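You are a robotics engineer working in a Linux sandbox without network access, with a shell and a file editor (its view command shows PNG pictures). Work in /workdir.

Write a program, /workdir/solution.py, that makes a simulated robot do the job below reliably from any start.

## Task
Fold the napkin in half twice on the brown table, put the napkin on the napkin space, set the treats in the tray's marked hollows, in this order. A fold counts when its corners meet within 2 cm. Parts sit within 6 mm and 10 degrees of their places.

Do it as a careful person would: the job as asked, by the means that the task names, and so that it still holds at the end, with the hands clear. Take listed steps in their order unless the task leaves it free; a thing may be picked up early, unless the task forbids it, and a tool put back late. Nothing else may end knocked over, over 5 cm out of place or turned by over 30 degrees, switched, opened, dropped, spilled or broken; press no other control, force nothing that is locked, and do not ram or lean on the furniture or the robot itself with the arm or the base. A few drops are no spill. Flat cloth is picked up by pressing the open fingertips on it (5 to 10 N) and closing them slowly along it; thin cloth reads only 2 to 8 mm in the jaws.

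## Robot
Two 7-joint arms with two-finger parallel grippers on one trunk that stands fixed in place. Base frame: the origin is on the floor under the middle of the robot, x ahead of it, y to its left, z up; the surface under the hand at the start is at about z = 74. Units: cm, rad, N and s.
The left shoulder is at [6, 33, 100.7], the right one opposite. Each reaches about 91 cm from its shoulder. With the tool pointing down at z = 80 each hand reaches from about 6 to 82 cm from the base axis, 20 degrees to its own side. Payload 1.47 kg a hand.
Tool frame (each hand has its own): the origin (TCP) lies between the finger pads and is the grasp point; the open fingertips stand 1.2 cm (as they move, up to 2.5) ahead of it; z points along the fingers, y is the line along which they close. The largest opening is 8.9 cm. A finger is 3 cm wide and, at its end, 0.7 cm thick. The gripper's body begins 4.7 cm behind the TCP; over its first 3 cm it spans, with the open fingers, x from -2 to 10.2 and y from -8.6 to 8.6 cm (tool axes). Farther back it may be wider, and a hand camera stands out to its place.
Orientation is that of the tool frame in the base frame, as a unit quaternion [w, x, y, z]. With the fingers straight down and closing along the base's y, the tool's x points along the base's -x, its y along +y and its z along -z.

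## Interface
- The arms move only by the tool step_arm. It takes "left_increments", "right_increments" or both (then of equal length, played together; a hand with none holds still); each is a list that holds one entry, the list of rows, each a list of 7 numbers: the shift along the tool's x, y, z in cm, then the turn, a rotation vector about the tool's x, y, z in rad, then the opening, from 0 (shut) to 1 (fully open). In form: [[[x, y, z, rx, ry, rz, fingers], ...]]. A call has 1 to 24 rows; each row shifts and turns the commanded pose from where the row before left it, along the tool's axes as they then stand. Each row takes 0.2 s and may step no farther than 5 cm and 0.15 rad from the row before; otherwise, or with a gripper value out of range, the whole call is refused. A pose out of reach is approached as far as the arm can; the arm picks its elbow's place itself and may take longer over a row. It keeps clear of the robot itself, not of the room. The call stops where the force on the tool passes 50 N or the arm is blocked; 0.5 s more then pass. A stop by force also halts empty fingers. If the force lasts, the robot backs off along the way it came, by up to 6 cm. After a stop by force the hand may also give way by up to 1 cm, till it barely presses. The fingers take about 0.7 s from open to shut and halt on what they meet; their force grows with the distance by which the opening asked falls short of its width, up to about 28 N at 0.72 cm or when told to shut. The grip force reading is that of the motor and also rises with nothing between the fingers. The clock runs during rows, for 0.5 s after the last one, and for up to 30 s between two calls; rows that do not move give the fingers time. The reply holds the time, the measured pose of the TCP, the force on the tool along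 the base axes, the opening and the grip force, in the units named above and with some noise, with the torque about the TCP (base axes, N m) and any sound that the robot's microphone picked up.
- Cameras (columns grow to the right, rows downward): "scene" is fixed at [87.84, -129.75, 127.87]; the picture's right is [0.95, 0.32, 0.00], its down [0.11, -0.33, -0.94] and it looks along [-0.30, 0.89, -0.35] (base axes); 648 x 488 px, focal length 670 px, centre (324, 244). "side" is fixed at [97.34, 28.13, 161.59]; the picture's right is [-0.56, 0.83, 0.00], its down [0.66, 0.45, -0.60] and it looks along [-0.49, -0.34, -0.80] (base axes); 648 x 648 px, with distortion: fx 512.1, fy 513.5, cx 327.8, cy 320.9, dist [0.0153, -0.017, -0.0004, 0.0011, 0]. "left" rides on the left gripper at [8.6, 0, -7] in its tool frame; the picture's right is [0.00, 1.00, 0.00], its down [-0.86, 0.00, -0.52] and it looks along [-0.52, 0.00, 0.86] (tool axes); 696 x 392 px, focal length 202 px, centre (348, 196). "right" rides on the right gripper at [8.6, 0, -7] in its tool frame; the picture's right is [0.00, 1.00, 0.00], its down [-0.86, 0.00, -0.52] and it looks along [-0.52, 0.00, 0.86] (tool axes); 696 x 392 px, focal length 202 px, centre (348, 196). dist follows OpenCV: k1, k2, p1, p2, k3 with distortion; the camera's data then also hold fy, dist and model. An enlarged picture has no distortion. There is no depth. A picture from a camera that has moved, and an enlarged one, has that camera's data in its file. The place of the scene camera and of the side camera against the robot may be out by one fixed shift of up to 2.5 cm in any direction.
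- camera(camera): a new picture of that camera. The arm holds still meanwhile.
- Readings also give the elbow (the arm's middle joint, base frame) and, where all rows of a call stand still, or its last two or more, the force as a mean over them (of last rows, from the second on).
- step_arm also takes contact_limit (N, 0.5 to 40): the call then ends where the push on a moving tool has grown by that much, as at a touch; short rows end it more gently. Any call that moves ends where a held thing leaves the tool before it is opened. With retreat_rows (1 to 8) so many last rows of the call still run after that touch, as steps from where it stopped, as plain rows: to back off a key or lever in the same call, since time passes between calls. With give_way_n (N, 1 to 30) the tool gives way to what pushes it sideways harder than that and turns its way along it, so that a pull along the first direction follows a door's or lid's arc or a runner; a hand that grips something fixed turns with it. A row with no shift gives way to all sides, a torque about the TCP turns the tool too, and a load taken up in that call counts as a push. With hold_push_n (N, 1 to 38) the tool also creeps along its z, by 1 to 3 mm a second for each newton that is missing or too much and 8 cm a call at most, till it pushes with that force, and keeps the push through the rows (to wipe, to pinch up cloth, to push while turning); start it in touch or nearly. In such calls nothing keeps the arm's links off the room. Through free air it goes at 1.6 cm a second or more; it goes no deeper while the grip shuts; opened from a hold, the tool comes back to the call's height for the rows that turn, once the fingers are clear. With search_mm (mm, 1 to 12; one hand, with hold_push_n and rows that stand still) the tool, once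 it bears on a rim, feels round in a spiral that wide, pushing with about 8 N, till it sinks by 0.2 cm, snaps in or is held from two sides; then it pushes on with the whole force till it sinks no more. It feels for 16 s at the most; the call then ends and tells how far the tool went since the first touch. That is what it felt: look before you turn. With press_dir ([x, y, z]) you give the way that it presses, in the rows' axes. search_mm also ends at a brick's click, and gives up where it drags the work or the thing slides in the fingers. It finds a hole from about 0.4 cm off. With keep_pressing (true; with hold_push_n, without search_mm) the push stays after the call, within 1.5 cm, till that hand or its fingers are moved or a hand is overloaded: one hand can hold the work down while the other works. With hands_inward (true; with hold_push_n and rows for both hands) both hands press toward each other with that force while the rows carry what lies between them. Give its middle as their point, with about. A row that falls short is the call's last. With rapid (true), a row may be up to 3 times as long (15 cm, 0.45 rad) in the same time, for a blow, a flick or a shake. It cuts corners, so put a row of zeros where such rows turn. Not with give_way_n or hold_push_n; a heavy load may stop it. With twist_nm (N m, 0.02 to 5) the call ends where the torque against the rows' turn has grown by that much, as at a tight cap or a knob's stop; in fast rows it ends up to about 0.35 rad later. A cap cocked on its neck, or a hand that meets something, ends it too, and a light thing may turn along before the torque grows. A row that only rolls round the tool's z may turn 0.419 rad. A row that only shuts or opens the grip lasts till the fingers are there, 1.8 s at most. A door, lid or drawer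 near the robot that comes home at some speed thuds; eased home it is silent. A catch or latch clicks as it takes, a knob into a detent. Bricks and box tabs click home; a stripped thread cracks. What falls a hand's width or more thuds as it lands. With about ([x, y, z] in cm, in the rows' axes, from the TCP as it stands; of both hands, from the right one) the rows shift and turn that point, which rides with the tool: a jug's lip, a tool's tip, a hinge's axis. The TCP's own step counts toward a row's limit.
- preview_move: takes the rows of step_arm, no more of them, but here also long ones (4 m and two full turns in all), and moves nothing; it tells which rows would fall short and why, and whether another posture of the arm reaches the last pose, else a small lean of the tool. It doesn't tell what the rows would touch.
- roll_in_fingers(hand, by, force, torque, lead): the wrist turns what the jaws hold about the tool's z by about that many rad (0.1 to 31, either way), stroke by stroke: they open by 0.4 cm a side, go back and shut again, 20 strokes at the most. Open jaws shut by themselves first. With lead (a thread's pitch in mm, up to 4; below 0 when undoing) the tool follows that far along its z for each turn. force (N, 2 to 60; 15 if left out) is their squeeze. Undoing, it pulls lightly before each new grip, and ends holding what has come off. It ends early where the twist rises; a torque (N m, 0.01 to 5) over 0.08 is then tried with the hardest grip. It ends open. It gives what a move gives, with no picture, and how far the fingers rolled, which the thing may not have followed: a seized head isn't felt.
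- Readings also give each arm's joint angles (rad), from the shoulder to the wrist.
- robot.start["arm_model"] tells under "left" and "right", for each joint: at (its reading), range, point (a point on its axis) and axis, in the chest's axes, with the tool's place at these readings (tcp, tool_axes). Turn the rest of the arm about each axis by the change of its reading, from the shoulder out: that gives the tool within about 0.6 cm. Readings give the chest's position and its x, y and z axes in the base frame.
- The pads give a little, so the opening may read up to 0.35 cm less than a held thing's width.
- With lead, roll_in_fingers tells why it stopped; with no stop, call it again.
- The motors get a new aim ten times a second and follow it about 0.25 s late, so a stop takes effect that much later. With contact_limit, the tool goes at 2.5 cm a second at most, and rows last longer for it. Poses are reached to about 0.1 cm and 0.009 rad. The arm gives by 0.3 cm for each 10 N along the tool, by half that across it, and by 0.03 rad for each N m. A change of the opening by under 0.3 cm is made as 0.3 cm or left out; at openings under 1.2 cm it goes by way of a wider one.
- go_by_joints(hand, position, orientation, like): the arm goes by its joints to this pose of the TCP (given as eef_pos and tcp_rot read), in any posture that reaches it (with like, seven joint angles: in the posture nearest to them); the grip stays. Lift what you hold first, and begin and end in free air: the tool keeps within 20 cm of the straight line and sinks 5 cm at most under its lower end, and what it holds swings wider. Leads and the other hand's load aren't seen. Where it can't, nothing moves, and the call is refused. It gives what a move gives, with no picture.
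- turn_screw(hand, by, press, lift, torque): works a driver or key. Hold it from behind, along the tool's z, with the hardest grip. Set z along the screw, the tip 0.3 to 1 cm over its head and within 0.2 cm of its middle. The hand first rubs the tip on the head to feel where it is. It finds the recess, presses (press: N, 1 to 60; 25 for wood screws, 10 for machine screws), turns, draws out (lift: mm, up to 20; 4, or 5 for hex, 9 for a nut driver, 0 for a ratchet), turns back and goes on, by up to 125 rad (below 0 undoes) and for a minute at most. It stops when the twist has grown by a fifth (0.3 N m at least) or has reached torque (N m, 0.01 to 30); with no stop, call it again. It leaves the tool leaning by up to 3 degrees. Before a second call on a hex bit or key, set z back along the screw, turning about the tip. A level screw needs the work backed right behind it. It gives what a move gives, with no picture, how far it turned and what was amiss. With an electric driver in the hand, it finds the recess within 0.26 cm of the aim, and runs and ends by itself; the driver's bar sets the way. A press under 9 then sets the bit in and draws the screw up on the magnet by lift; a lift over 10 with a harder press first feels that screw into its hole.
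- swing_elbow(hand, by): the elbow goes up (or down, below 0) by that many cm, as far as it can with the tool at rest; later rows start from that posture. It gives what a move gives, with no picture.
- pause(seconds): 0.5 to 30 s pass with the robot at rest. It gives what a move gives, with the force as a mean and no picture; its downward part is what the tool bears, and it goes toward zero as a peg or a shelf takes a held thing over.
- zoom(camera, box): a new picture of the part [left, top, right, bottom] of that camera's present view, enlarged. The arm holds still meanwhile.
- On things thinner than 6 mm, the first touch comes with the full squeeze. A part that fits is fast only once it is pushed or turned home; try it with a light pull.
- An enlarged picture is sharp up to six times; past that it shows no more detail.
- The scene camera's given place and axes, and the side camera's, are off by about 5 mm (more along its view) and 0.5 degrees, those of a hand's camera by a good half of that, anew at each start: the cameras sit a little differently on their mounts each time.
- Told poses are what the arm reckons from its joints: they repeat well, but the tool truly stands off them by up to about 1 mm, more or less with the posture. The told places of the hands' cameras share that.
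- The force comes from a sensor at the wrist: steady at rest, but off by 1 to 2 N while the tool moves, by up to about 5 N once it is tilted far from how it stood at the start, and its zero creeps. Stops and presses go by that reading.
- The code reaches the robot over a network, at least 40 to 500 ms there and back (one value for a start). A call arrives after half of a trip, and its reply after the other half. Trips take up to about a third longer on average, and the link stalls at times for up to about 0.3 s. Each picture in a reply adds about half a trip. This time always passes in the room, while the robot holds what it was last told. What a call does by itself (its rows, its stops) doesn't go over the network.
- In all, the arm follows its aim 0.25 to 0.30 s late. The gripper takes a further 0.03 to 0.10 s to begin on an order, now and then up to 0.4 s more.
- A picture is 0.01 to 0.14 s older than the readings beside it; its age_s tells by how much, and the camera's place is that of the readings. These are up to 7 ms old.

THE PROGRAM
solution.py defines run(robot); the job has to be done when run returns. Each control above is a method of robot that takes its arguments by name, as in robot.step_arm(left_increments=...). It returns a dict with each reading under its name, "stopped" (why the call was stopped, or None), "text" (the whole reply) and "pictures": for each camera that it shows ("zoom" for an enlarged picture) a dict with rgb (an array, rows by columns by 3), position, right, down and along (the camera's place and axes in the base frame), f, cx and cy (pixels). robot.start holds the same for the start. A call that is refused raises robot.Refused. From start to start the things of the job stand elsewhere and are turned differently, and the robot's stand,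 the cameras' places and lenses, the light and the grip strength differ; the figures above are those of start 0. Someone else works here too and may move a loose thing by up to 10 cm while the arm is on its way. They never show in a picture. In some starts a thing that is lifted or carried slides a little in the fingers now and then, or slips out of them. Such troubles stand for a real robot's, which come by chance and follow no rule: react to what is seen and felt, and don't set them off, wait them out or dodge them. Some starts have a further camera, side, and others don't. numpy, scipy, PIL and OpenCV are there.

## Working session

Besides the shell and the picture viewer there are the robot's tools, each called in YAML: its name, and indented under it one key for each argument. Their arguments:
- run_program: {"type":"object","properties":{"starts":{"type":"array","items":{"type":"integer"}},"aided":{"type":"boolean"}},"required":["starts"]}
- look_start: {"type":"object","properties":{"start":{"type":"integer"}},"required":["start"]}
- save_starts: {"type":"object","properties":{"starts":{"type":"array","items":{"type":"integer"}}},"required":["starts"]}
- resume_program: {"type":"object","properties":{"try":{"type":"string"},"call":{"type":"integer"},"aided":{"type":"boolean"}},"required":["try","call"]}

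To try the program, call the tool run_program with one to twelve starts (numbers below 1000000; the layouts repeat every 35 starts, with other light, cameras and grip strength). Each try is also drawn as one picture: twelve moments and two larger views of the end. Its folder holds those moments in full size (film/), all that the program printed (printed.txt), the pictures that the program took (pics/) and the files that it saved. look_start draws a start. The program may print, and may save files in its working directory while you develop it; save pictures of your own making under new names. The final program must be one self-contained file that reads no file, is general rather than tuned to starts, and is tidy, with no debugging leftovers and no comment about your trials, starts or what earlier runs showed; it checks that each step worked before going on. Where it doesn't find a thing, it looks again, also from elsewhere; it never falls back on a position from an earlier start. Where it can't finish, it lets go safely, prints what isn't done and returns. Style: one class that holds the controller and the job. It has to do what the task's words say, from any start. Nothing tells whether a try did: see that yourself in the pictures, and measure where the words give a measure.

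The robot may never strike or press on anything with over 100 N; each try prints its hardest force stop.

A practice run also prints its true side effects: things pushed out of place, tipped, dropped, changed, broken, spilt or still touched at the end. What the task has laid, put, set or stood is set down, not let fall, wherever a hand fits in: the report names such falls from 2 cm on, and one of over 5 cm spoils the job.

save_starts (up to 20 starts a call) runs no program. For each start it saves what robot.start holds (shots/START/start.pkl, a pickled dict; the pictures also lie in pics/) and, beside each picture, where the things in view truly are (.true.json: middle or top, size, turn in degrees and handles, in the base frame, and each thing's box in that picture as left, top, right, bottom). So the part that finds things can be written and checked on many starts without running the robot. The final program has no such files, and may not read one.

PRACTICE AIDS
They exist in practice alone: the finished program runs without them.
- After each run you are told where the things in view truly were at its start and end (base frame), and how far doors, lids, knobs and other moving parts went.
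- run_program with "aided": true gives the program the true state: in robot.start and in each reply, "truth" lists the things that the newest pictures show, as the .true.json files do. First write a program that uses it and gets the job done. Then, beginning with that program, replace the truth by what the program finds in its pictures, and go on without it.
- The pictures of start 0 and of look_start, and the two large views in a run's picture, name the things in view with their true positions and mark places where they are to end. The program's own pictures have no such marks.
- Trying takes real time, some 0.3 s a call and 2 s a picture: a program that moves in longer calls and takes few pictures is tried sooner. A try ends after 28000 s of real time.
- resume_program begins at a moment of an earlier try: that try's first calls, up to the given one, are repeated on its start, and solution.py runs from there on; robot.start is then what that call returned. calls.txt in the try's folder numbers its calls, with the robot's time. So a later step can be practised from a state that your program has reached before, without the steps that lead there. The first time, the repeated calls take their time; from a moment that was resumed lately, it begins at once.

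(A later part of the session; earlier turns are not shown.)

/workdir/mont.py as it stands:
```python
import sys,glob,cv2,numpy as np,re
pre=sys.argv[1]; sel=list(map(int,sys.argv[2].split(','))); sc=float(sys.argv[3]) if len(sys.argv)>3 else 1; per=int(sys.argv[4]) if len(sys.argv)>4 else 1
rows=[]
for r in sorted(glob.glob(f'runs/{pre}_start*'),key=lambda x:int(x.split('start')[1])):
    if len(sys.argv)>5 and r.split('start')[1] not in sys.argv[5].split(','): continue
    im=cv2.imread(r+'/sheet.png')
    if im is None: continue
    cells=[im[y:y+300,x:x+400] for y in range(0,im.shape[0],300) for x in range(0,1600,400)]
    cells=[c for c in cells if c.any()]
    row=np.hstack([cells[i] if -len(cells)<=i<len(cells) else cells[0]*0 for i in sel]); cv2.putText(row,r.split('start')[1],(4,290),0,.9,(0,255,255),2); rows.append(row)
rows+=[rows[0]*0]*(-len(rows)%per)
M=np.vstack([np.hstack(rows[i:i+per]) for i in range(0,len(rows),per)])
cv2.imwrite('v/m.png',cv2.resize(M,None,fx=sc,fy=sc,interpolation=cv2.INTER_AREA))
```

run_program:
  starts: [9,44,79,114,149,184]
  aided: true

```text
start 9: the program ran to its end; ended at 80 s after 30 calls; force stops 0; side effects: none; picture: runs/009_start9/film.png
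truly, at the start (base frame, cm): napkin middle [44.9, 19.4, 74.2], its own corners [[28.7, 34.8, 74.0], [29.0, 3.7, 74.0], [60.9, 3.6, 74.1], [60.6, 35.5, 74.0]], 100% lying open; brown table top [61.0, -5.0, 74.0], turned -90.0 degrees; napkin space top [40.6, -24.9, 74.8], turned -90.0 degrees; wooden treat tray middle [40.6, -34.0, 74.9], turned -90.0 degrees; small milk bottle middle [58.3, -16.3, 79.2], turned -78.0 degrees; mince pie middle [67.8, -21.0, 75.4], turned -178.0 degrees; small orange middle [61.1, -39.9, 76.2], turned 114.0 degrees; small apple middle [58.9, -31.1, 76.4], turned -89.0 degrees; carrot middle [68.6, -6.7, 75.1], turned 22.0 degrees
truly, at the end (base frame, cm): napkin middle [40.8, -25.6, 75.6], its own corners [[34.0, -32.6, 74.9], [34.1, -32.1, 75.0], [33.7, -33.9, 74.8], [36.7, -30.2, 74.8]], 21% lying open; brown table top [61.0, -5.0, 74.0], turned -90.0 degrees; napkin space top [40.6, -24.9, 74.8], turned -90.0 degrees; wooden treat tray middle [40.6, -34.0, 74.9], turned -90.0 degrees; small milk bottle middle [58.3, -16.3, 79.2], turned -78.0 degrees; mince pie middle [67.8, -21.0, 75.4], turned -178.0 degrees; small orange middle [61.1, -39.9, 76.2], turned 114.0 degrees; small apple middle [58.9, -31.1, 76.4], turned -89.0 degrees; carrot middle [68.6, -6.7, 75.1], turned 22.0 degrees
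(7, 12, 6, 'A', 5) [0.14, 0.14, 0.25, 0.22, 0.22] fold1 [[0.4, 1.0, -0.5], [0.0, 0.9, -0.1]] fold2 2.6 end 4.8 real 662

start 44: the program ran to its end; ended at 88 s after 30 calls; force stops 0; side effects: none; picture: runs/009_start44/film.png
truly, at the start (base frame, cm): napkin middle [44.9, 19.4, 74.2], its own corners [[28.7, 34.8, 74.0], [29.0, 3.7, 74.0], [60.9, 3.6, 74.1], [60.6, 35.5, 74.0]], 100% lying open; brown table top [61.0, -5.0, 74.0], turned -90.0 degrees; napkin space top [40.6, -24.9, 74.8], turned -90.0 degrees; wooden treat tray middle [40.6, -34.0, 74.9], turned -90.0 degrees; small milk bottle middle [58.3, -16.3, 79.2], turned -78.0 degrees; mince pie middle [67.8, -21.0, 75.4], turned -178.0 degrees; small orange middle [61.1, -39.9, 76.2], turned 114.0 degrees; small apple middle [58.9, -31.1, 76.4], turned -89.0 degrees; carrot middle [68.6, -6.7, 75.1], turned 22.0 degrees
truly, at the end (base frame, cm): napkin middle [40.0, -25.6, 75.6], its own corners [[34.4, -30.6, 74.8], [33.9, -31.2, 75.1], [32.5, -32.6, 75.5], [36.3, -31.9, 74.8]], 15% lying open; brown table top [61.0, -5.0, 74.0], turned -90.0 degrees; napkin space top [40.6, -24.9, 74.8], turned -90.0 degrees; wooden treat tray middle [40.6, -34.0, 74.9], turned -90.0 degrees; small milk bottle middle [58.3, -16.3, 79.2], turned -78.0 degrees; mince pie middle [67.8, -21.0, 75.4], turned -178.0 degrees; small orange middle [61.1, -39.9, 76.2], turned 114.0 degrees; small apple middle [58.9, -31.1, 76.4], turned -89.0 degrees; carrot middle [68.6, -6.7, 75.1], turned 22.0 degrees
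(6, 12, 6, 'B', 8.8) [0.16, 0.16, 0.16, 0.4, 0.29] fold1 [[0.2, 0.9, -0.2], [0.0, 1.0, -0.1]] fold2 2.6 end 3.9 real 784

start 79: the program ran to its end; ended at 88 s after 28 calls; force stops 0; side effects: none; picture: runs/009_start79/film.png
truly, at the start (base frame, cm): napkin middle [44.9, 19.4, 74.2], its own corners [[28.6, 34.8, 74.0], [29.0, 3.7, 74.0], [60.9, 3.6, 74.1], [60.6, 35.6, 74.0]], 100% lying open; brown table top [61.0, -5.0, 74.0], turned -90.0 degrees; napkin space top [40.6, -24.9, 74.8], turned -90.0 degrees; wooden treat tray middle [40.7, -34.0, 74.9], turned -90.0 degrees; small milk bottle middle [58.3, -16.3, 79.2], turned -78.0 degrees; mince pie middle [67.8, -21.0, 75.4], turned -178.0 degrees; small orange middle [61.1, -39.9, 76.2], turned 114.0 degrees; small apple middle [58.9, -31.1, 76.4], turned -89.0 degrees; carrot middle [68.6, -6.7, 75.1], turned 22.0 degrees
truly, at the end (base frame, cm): napkin middle [41.7, -25.6, 75.7], its own corners [[35.5, -32.2, 75.2], [34.7, -31.2, 74.8], [34.2, -33.6, 74.9], [35.7, -32.3, 74.8]], 21% lying open; brown table top [61.0, -5.0, 74.0], turned -90.0 degrees; napkin space top [40.6, -24.9, 74.8], turned -90.0 degrees; wooden treat tray middle [40.7, -34.0, 74.9], turned -90.0 degrees; small milk bottle middle [58.3, -16.3, 79.2], turned -78.0 degrees; mince pie middle [67.8, -21.0, 75.4], turned -178.0 degrees; small orange middle [61.1, -39.9, 76.2], turned 114.0 degrees; small apple middle [58.9, -31.1, 76.4], turned -89.0 degrees; carrot middle [68.6, -6.7, 75.1], turned 22.0 degrees
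(8, 15, 5.5, 'C', 5) [0.15, 0.15, 0.25, 0.25, 0.35, 0.4] fold1 [[0.0, 0.8, 0.0], [-0.1, 1.0, -0.1]] fold2 2.6 end 2.5 real 742

start 114: the program ran to its end; ended at 87 s after 30 calls; force stops 0; side effects: none; picture: runs/009_start114/film.png
truly, at the start (base frame, cm): napkin middle [44.9, 19.4, 74.2], its own corners [[28.7, 34.8, 74.0], [29.0, 3.7, 74.0], [60.9, 3.6, 74.1], [60.6, 35.5, 74.0]], 100% lying open; brown table top [61.0, -5.0, 74.0], turned -90.0 degrees; napkin space top [40.6, -24.9, 74.8], turned -90.0 degrees; wooden treat tray middle [40.6, -34.0, 74.9], turned -90.0 degrees; small milk bottle middle [58.3, -16.3, 79.2], turned -78.0 degrees; mince pie middle [67.8, -21.0, 75.4], turned -178.0 degrees; small orange middle [61.1, -39.9, 76.2], turned 114.0 degrees; small apple middle [58.9, -31.1, 76.4], turned -89.0 degrees; carrot middle [68.6, -6.7, 75.1], turned 22.0 degrees
truly, at the end (base frame, cm): napkin middle [41.4, -25.4, 75.3], its own corners [[35.1, -32.9, 74.9], [35.2, -32.6, 75.0], [34.6, -33.7, 75.5], [36.5, -30.7, 74.8]], 20% lying open; brown table top [61.0, -5.0, 74.0], turned -90.0 degrees; napkin space top [40.6, -24.9, 74.8], turned -90.0 degrees; wooden treat tray middle [40.6, -34.0, 74.9], turned -90.0 degrees; small milk bottle middle [58.3, -16.3, 79.2], turned -78.0 degrees; mince pie middle [67.8, -21.0, 75.4], turned -178.0 degrees; small orange middle [61.1, -39.9, 76.2], turned 114.0 degrees; small apple middle [58.9, -31.1, 76.4], turned -89.0 degrees; carrot middle [68.6, -6.7, 75.1], turned 22.0 degrees
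(7, 8, 6.2, 'A', 7) [0.16, 0.16, 0.2, 0.2, 0.24] fold1 [[-0.1, 0.6, 0.0], [-0.2, 1.0, -0.3]] fold2 1.6 end 3.8 real 669

start 149: the program ran to its end; ended at 76 s after 30 calls; force stops 0; side effects: none; picture: runs/009_start149/film.png
truly, at the start (base frame, cm): napkin middle [44.9, 19.4, 74.2], its own corners [[28.7, 34.8, 74.0], [29.0, 3.7, 74.0], [60.9, 3.6, 74.1], [60.6, 35.5, 74.0]], 100% lying open; brown table top [61.0, -5.0, 74.0], turned -90.0 degrees; napkin space top [40.6, -24.9, 74.8], turned -90.0 degrees; wooden treat tray middle [40.6, -34.0, 74.9], turned -90.0 degrees; small milk bottle middle [58.3, -16.3, 79.2], turned -78.0 degrees; mince pie middle [67.8, -21.0, 75.4], turned -178.0 degrees; small orange middle [61.1, -39.9, 76.2], turned 114.0 degrees; small apple middle [58.9, -31.1, 76.4], turned -89.0 degrees; carrot middle [68.6, -6.7, 75.1], turned 22.0 degrees
truly, at the end (base frame, cm): napkin middle [39.9, -26.2, 75.3], its own corners [[33.2, -31.9, 75.0], [32.7, -31.5, 75.2], [32.3, -33.1, 75.5], [34.7, -30.8, 74.8]], 18% lying open; brown table top [61.0, -5.0, 74.0], turned -90.0 degrees; napkin space top [40.6, -24.9, 74.8], turned -90.0 degrees; wooden treat tray middle [40.6, -34.0, 74.9], turned -90.0 degrees; small milk bottle middle [58.3, -16.3, 79.2], turned -78.0 degrees; mince pie middle [67.8, -21.0, 75.4], turned -178.0 degrees; small orange middle [61.1, -39.9, 76.2], turned 114.0 degrees; small apple middle [58.9, -31.1, 76.4], turned -89.0 degrees; carrot middle [68.6, -6.7, 75.1], turned 22.0 degrees
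(7, 15, 5, 'B', 7) [0.16, 0.16, 0.23, 0.21, 0.31] fold1 [[0.3, 0.8, 0.0], [-0.2, 1.0, -0.1]] fold2 2.1 end 3.4 real 683

start 184: the program ran to its end; ended at 77 s after 28 calls; force stops 0; side effects: none; picture: runs/009_start184/film.png
truly, at the start (base frame, cm): napkin middle [44.9, 19.4, 74.2], its own corners [[28.7, 34.8, 74.0], [29.0, 3.7, 74.0], [60.9, 3.6, 74.1], [60.6, 35.5, 74.0]], 100% lying open; brown table top [61.0, -5.0, 74.0], turned -90.0 degrees; napkin space top [40.6, -24.9, 74.8], turned -90.0 degrees; wooden treat tray middle [40.6, -34.0, 74.9], turned -90.0 degrees; small milk bottle middle [58.3, -16.3, 79.2], turned -78.0 degrees; mince pie middle [67.8, -21.0, 75.4], turned -178.0 degrees; small orange middle [61.1, -39.9, 76.2], turned 114.0 degrees; small apple middle [58.9, -31.1, 76.4], turned -89.0 degrees; carrot middle [68.6, -6.7, 75.1], turned 22.0 degrees
truly, at the end (base frame, cm): napkin middle [41.3, -25.0, 75.4], its own corners [[36.1, -32.8, 74.8], [35.6, -32.7, 74.8], [35.2, -34.2, 74.8], [37.5, -32.8, 74.8]], 19% lying open; brown table top [61.0, -5.0, 74.0], turned -90.0 degrees; napkin space top [40.6, -24.9, 74.8], turned -90.0 degrees; wooden treat tray middle [40.6, -34.0, 74.9], turned -90.0 degrees; small milk bottle middle [58.3, -16.3, 79.2], turned -78.0 degrees; mince pie middle [67.8, -21.0, 75.4], turned -178.0 degrees; small orange middle [61.1, -39.9, 76.2], turned 114.0 degrees; small apple middle [58.9, -31.1, 76.4], turned -89.0 degrees; carrot middle [68.6, -6.7, 75.1], turned 22.0 degrees
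(6.5, 12, 6, 'C', 7) [0.15, 0.15, 0.23, 0.19, 0.23, 0.23] fold1 [[0.1, 0.6, -0.5], [0.0, 0.9, -0.3]] fold2 1.8 end 2.7 real 674
```

```bash
cd /workdir; python3 mont.py 009 1,3,4,6,7,8 0.75 1
```

```text
(no output)
```

View /workdir/v/m.png

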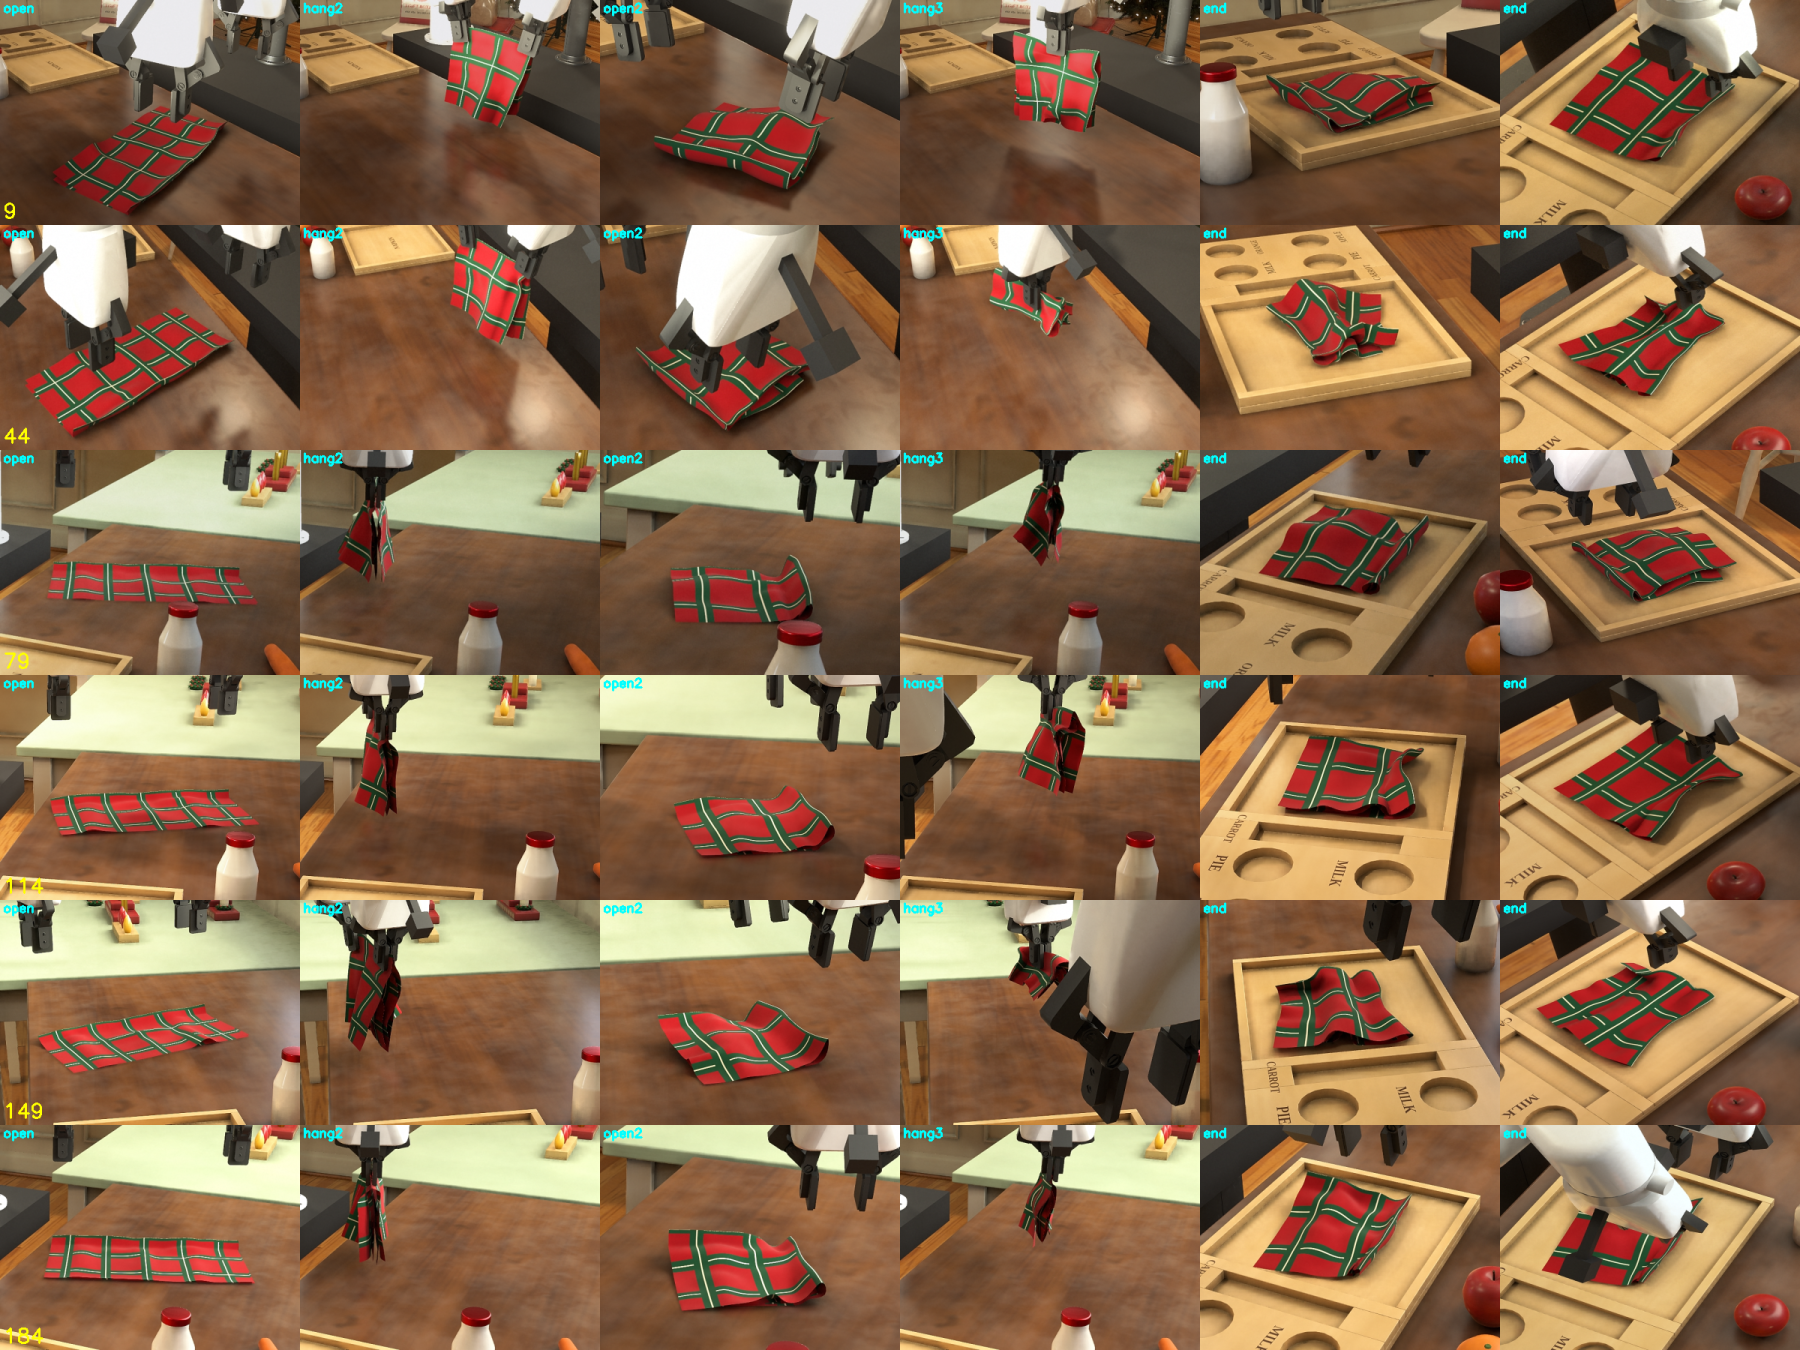

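```bash
cd /workdir
cat > ana.py <<'E'
import sys,glob,re,numpy as np
pre=sys.argv[1]; tags=dict(t.split(':') for t in sys.argv[2].split(','))
for r in sorted(glob.glob(f'runs/{pre}_start*'),key=lambda x:int(x.split('start')[1])):
    print(r.split('start')[1]); seen=set()
    for l in open(r+'/log.txt'):
        m=re.match(r'(\w+) t=\S+ real \d+ (\[\[.*?\]\]) top (\S+) open (\S+) ctr (\[.*\])',l)
        if not m or m[1] not in tags or m[1] in seen: continue
        seen.add(m[1]); c=np.array(eval(m[2])); a=np.radians(float(tags[m[1]])); B=np.array([[np.cos(a),np.sin(a),0],[-np.sin(a),np.cos(a),0],[0,0,1]])
        k=(c-c.mean(0))@B.T
        print('  %-7s'%m[1],' | '.join(' '.join('%5.1f'%x for x in k[:,i]) for i in range(3)),' spread %.1f'%max(np.linalg.norm(p-q) for p in c for q in c),'top',m[3],'open',m[4])
E
python3 ana.py 009 open:20,pinch2:20,hang2:20,open2:20,pinch3:20,hang3:20,end:0
```

```text
9
  open     16.1 -15.6 -15.9  15.4 |   0.5   0.4  -0.5  -0.3 |   0.1  -0.3  -0.2   0.6  spread 32.0 top 76.3 open 0.49
  pinch2   12.1 -11.5 -11.9  11.3 |   0.0   0.7  -0.2  -0.6 |  -0.1  -0.1   0.0   0.2  spread 23.9 top 77.3 open 0.39
  hang2    -0.3  -0.7  -1.3   2.3 |   0.1   0.5  -0.2  -0.4 |  -0.3   0.3  -0.1   0.1  spread 3.7 top 91.7 open 0.1
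  open2    -0.2   0.2  -0.5   0.5 |   0.1   0.1  -1.3   1.1 |  -0.0   0.0   0.0  -0.0  spread 2.6 top 76.9 open 0.23
  pinch3   -0.4   0.3  -0.2   0.2 |   0.3   0.1  -1.5   1.1 |   0.0   0.0   0.0   0.0  spread 2.7 top 77.5 open 0.2
  hang3     0.7  -0.4  -2.0   1.6 |   0.1  -0.0  -1.7   1.7 |  -0.3   0.5   0.1  -0.3  spread 4.9 top 93.4 open 0.08
  end      -0.6  -0.5  -0.9   2.1 |  -0.4   0.1  -1.6   2.0 |  -0.1   0.1  -0.1  -0.1  spread 4.7 top 77.9 open 0.21
44
  open     16.1 -15.7 -16.1  15.6 |   0.3   0.5  -0.4  -0.5 |  -0.1  -0.1   0.0   0.1  spread 32.2 top 75.9 open 0.49
  pinch2   13.2 -12.4 -12.6  11.8 |   0.6   0.5  -0.7  -0.4 |  -0.0  -0.0  -0.0   0.2  spread 25.9 top 76.5 open 0.41
  hang2    -0.1  -0.3  -1.8   2.2 |   0.7   0.9  -1.2  -0.5 |  -0.5  -0.1   0.0   0.6  spread 4.1 top 91.3 open 0.08
  open2    -0.6  -0.2  -0.4   1.2 |   1.2   0.4  -1.5  -0.1 |   0.0   0.0   0.0   0.0  spread 2.6 top 77.0 open 0.22
  pinch3    0.2   0.0  -0.9   0.7 |   1.0   0.3  -1.2  -0.2 |  -0.2   0.0   0.6  -0.4  spread 2.5 top 77.8 open 0.11
  hang3     0.4   0.1  -1.1   0.7 |   0.8   0.4  -1.2  -0.0 |  -0.4   0.1   0.1   0.0  spread 2.5 top 89.0 open 0.1
  end       0.1  -0.4  -1.8   2.0 |   0.9   0.4  -1.0  -0.3 |  -0.2   0.0   0.5  -0.2  spread 3.9 top 78.4 open 0.15
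79
  open     16.1 -15.8 -16.1  15.8 |   0.4   0.4  -0.5  -0.3 |  -0.0  -0.0   0.1  -0.0  spread 32.2 top 75.8 open 0.5
  pinch2   12.0 -12.1 -11.7  11.8 |   0.7   0.2  -1.1   0.2 |  -0.0  -0.0   0.1  -0.0  spread 24.0 top 77.6 open 0.37
  hang2     0.5  -0.2  -1.3   1.0 |  -0.2   1.3  -0.5  -0.7 |  -0.1  -0.2   0.0   0.2  spread 2.4 top 91.5 open 0.11
  open2    -0.1  -0.0  -0.4   0.5 |   0.5   1.1  -1.4  -0.2 |   0.0   0.0  -0.0  -0.0  spread 2.6 top 77.2 open 0.24
  pinch3    0.0  -0.1  -0.5   0.6 |   0.5   1.2  -1.5  -0.1 |   0.0   0.0   0.0   0.0  spread 2.7 top 77.1 open 0.21
  hang3     0.2   0.2  -1.4   1.0 |  -0.2   1.5  -0.2  -1.1 |   0.0   0.1  -0.5   0.4  spread 2.8 top 93.8 open 0.09
  end       0.5  -0.4  -0.8   0.7 |   0.1   1.1  -1.3   0.0 |   0.2  -0.1  -0.1  -0.1  spread 2.4 top 77.6 open 0.21
114
  open     15.9 -15.8 -15.9  15.8 |   0.3   0.5  -0.5  -0.3 |  -0.1  -0.1   0.2  -0.1  spread 31.9 top 75.8 open 0.49
  pinch2   12.2 -11.7 -12.2  11.8 |   0.3   0.4  -0.6  -0.1 |  -0.1  -0.1   0.2  -0.1  spread 24.4 top 77.4 open 0.39
  hang2    -0.1  -0.6  -0.7   1.4 |  -0.1   0.5  -0.2  -0.3 |  -0.2   0.3  -0.3   0.1  spread 2.2 top 91.5 open 0.08
  open2    -0.0   0.2  -0.8   0.6 |   0.3   0.3  -0.6   0.0 |  -0.1  -0.1   0.2  -0.2  spread 1.6 top 77.0 open 0.23
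  pinch3   -0.1   0.2  -0.6   0.5 |   0.3   0.3  -0.6   0.1 |  -0.1  -0.1   0.2  -0.2  spread 1.3 top 77.2 open 0.19
  hang3    -0.0  -0.8  -1.4   2.1 |  -0.5  -0.3  -1.3   2.1 |   0.2   0.6  -0.0  -0.7  spread 4.9 top 92.6 open 0.08
  end      -0.2  -0.1  -0.8   1.1 |  -0.4  -0.1  -1.2   1.9 |  -0.2   0.0   0.7  -0.5  spread 3.8 top 77.2 open 0.2
149
  open     16.1 -15.8 -15.9  15.6 |   0.4   0.5  -0.5  -0.3 |  -0.0  -0.0   0.1  -0.0  spread 32.1 top 75.8 open 0.49
  pinch2   12.7 -12.1 -12.7  12.2 |  -0.1   0.6   0.0  -0.5 |  -0.0  -0.0   0.1  -0.0  spread 25.4 top 77.8 open 0.38
  hang2     1.0   0.7  -3.1   1.4 |  -0.4  -0.3   0.5   0.1 |  -0.5   0.2   0.2   0.2  spread 4.5 top 92.0 open 0.09
  open2    -0.0  -0.1  -0.7   0.8 |  -0.3   0.2  -0.7   0.8 |   0.0   0.0   0.0  -0.1  spread 2.1 top 77.4 open 0.22
  pinch3   -0.1  -0.0  -0.7   0.8 |  -0.1   0.1  -1.0   1.0 |  -0.0  -0.0   0.2  -0.1  spread 2.5 top 77.5 open 0.13
  hang3    -0.2  -0.1  -0.8   1.1 |  -0.0   0.1  -1.1   1.0 |   0.1   0.0   0.2  -0.3  spread 2.8 top 88.7 open 0.11
  end      -0.0  -0.5  -0.9   1.5 |  -0.1   0.3  -1.3   1.0 |  -0.1   0.0   0.4  -0.3  spread 3.4 top 77.6 open 0.18
184
  open     16.1 -15.8 -16.1  15.8 |   0.2   0.5  -0.3  -0.4 |  -0.2  -0.2   0.1   0.3  spread 32.2 top 75.9 open 0.49
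  pinch2   12.4 -12.0 -12.2  11.8 |   0.3   0.4  -0.6  -0.0 |  -0.4  -0.4   0.8   0.1  spread 24.7 top 77.1 open 0.4
  hang2     0.4  -0.1  -2.2   1.8 |   0.2   0.1  -0.2  -0.1 |  -0.5   0.1   0.1   0.4  spread 4.0 top 91.8 open 0.08
  open2    -0.5   0.1  -0.3   0.7 |   0.7  -0.0  -1.1   0.4 |  -0.0  -0.0   0.1  -0.0  spread 1.8 top 77.5 open 0.24
  pinch3   -0.3  -0.0  -0.4   0.8 |   0.7   0.0  -1.1   0.4 |   0.0   0.0  -0.0  -0.0  spread 1.9 top 76.8 open 0.18
  hang3     0.1   0.0  -1.3   1.1 |   0.4   0.4  -1.0   0.2 |  -0.2  -0.4  -0.4   1.1  spread 3.1 top 91.6 open 0.07
  end       0.0  -0.5  -0.9   1.4 |   0.3   0.4  -1.1   0.3 |   0.0   0.0   0.0   0.0  spread 2.7 top 78.1 open 0.19
```

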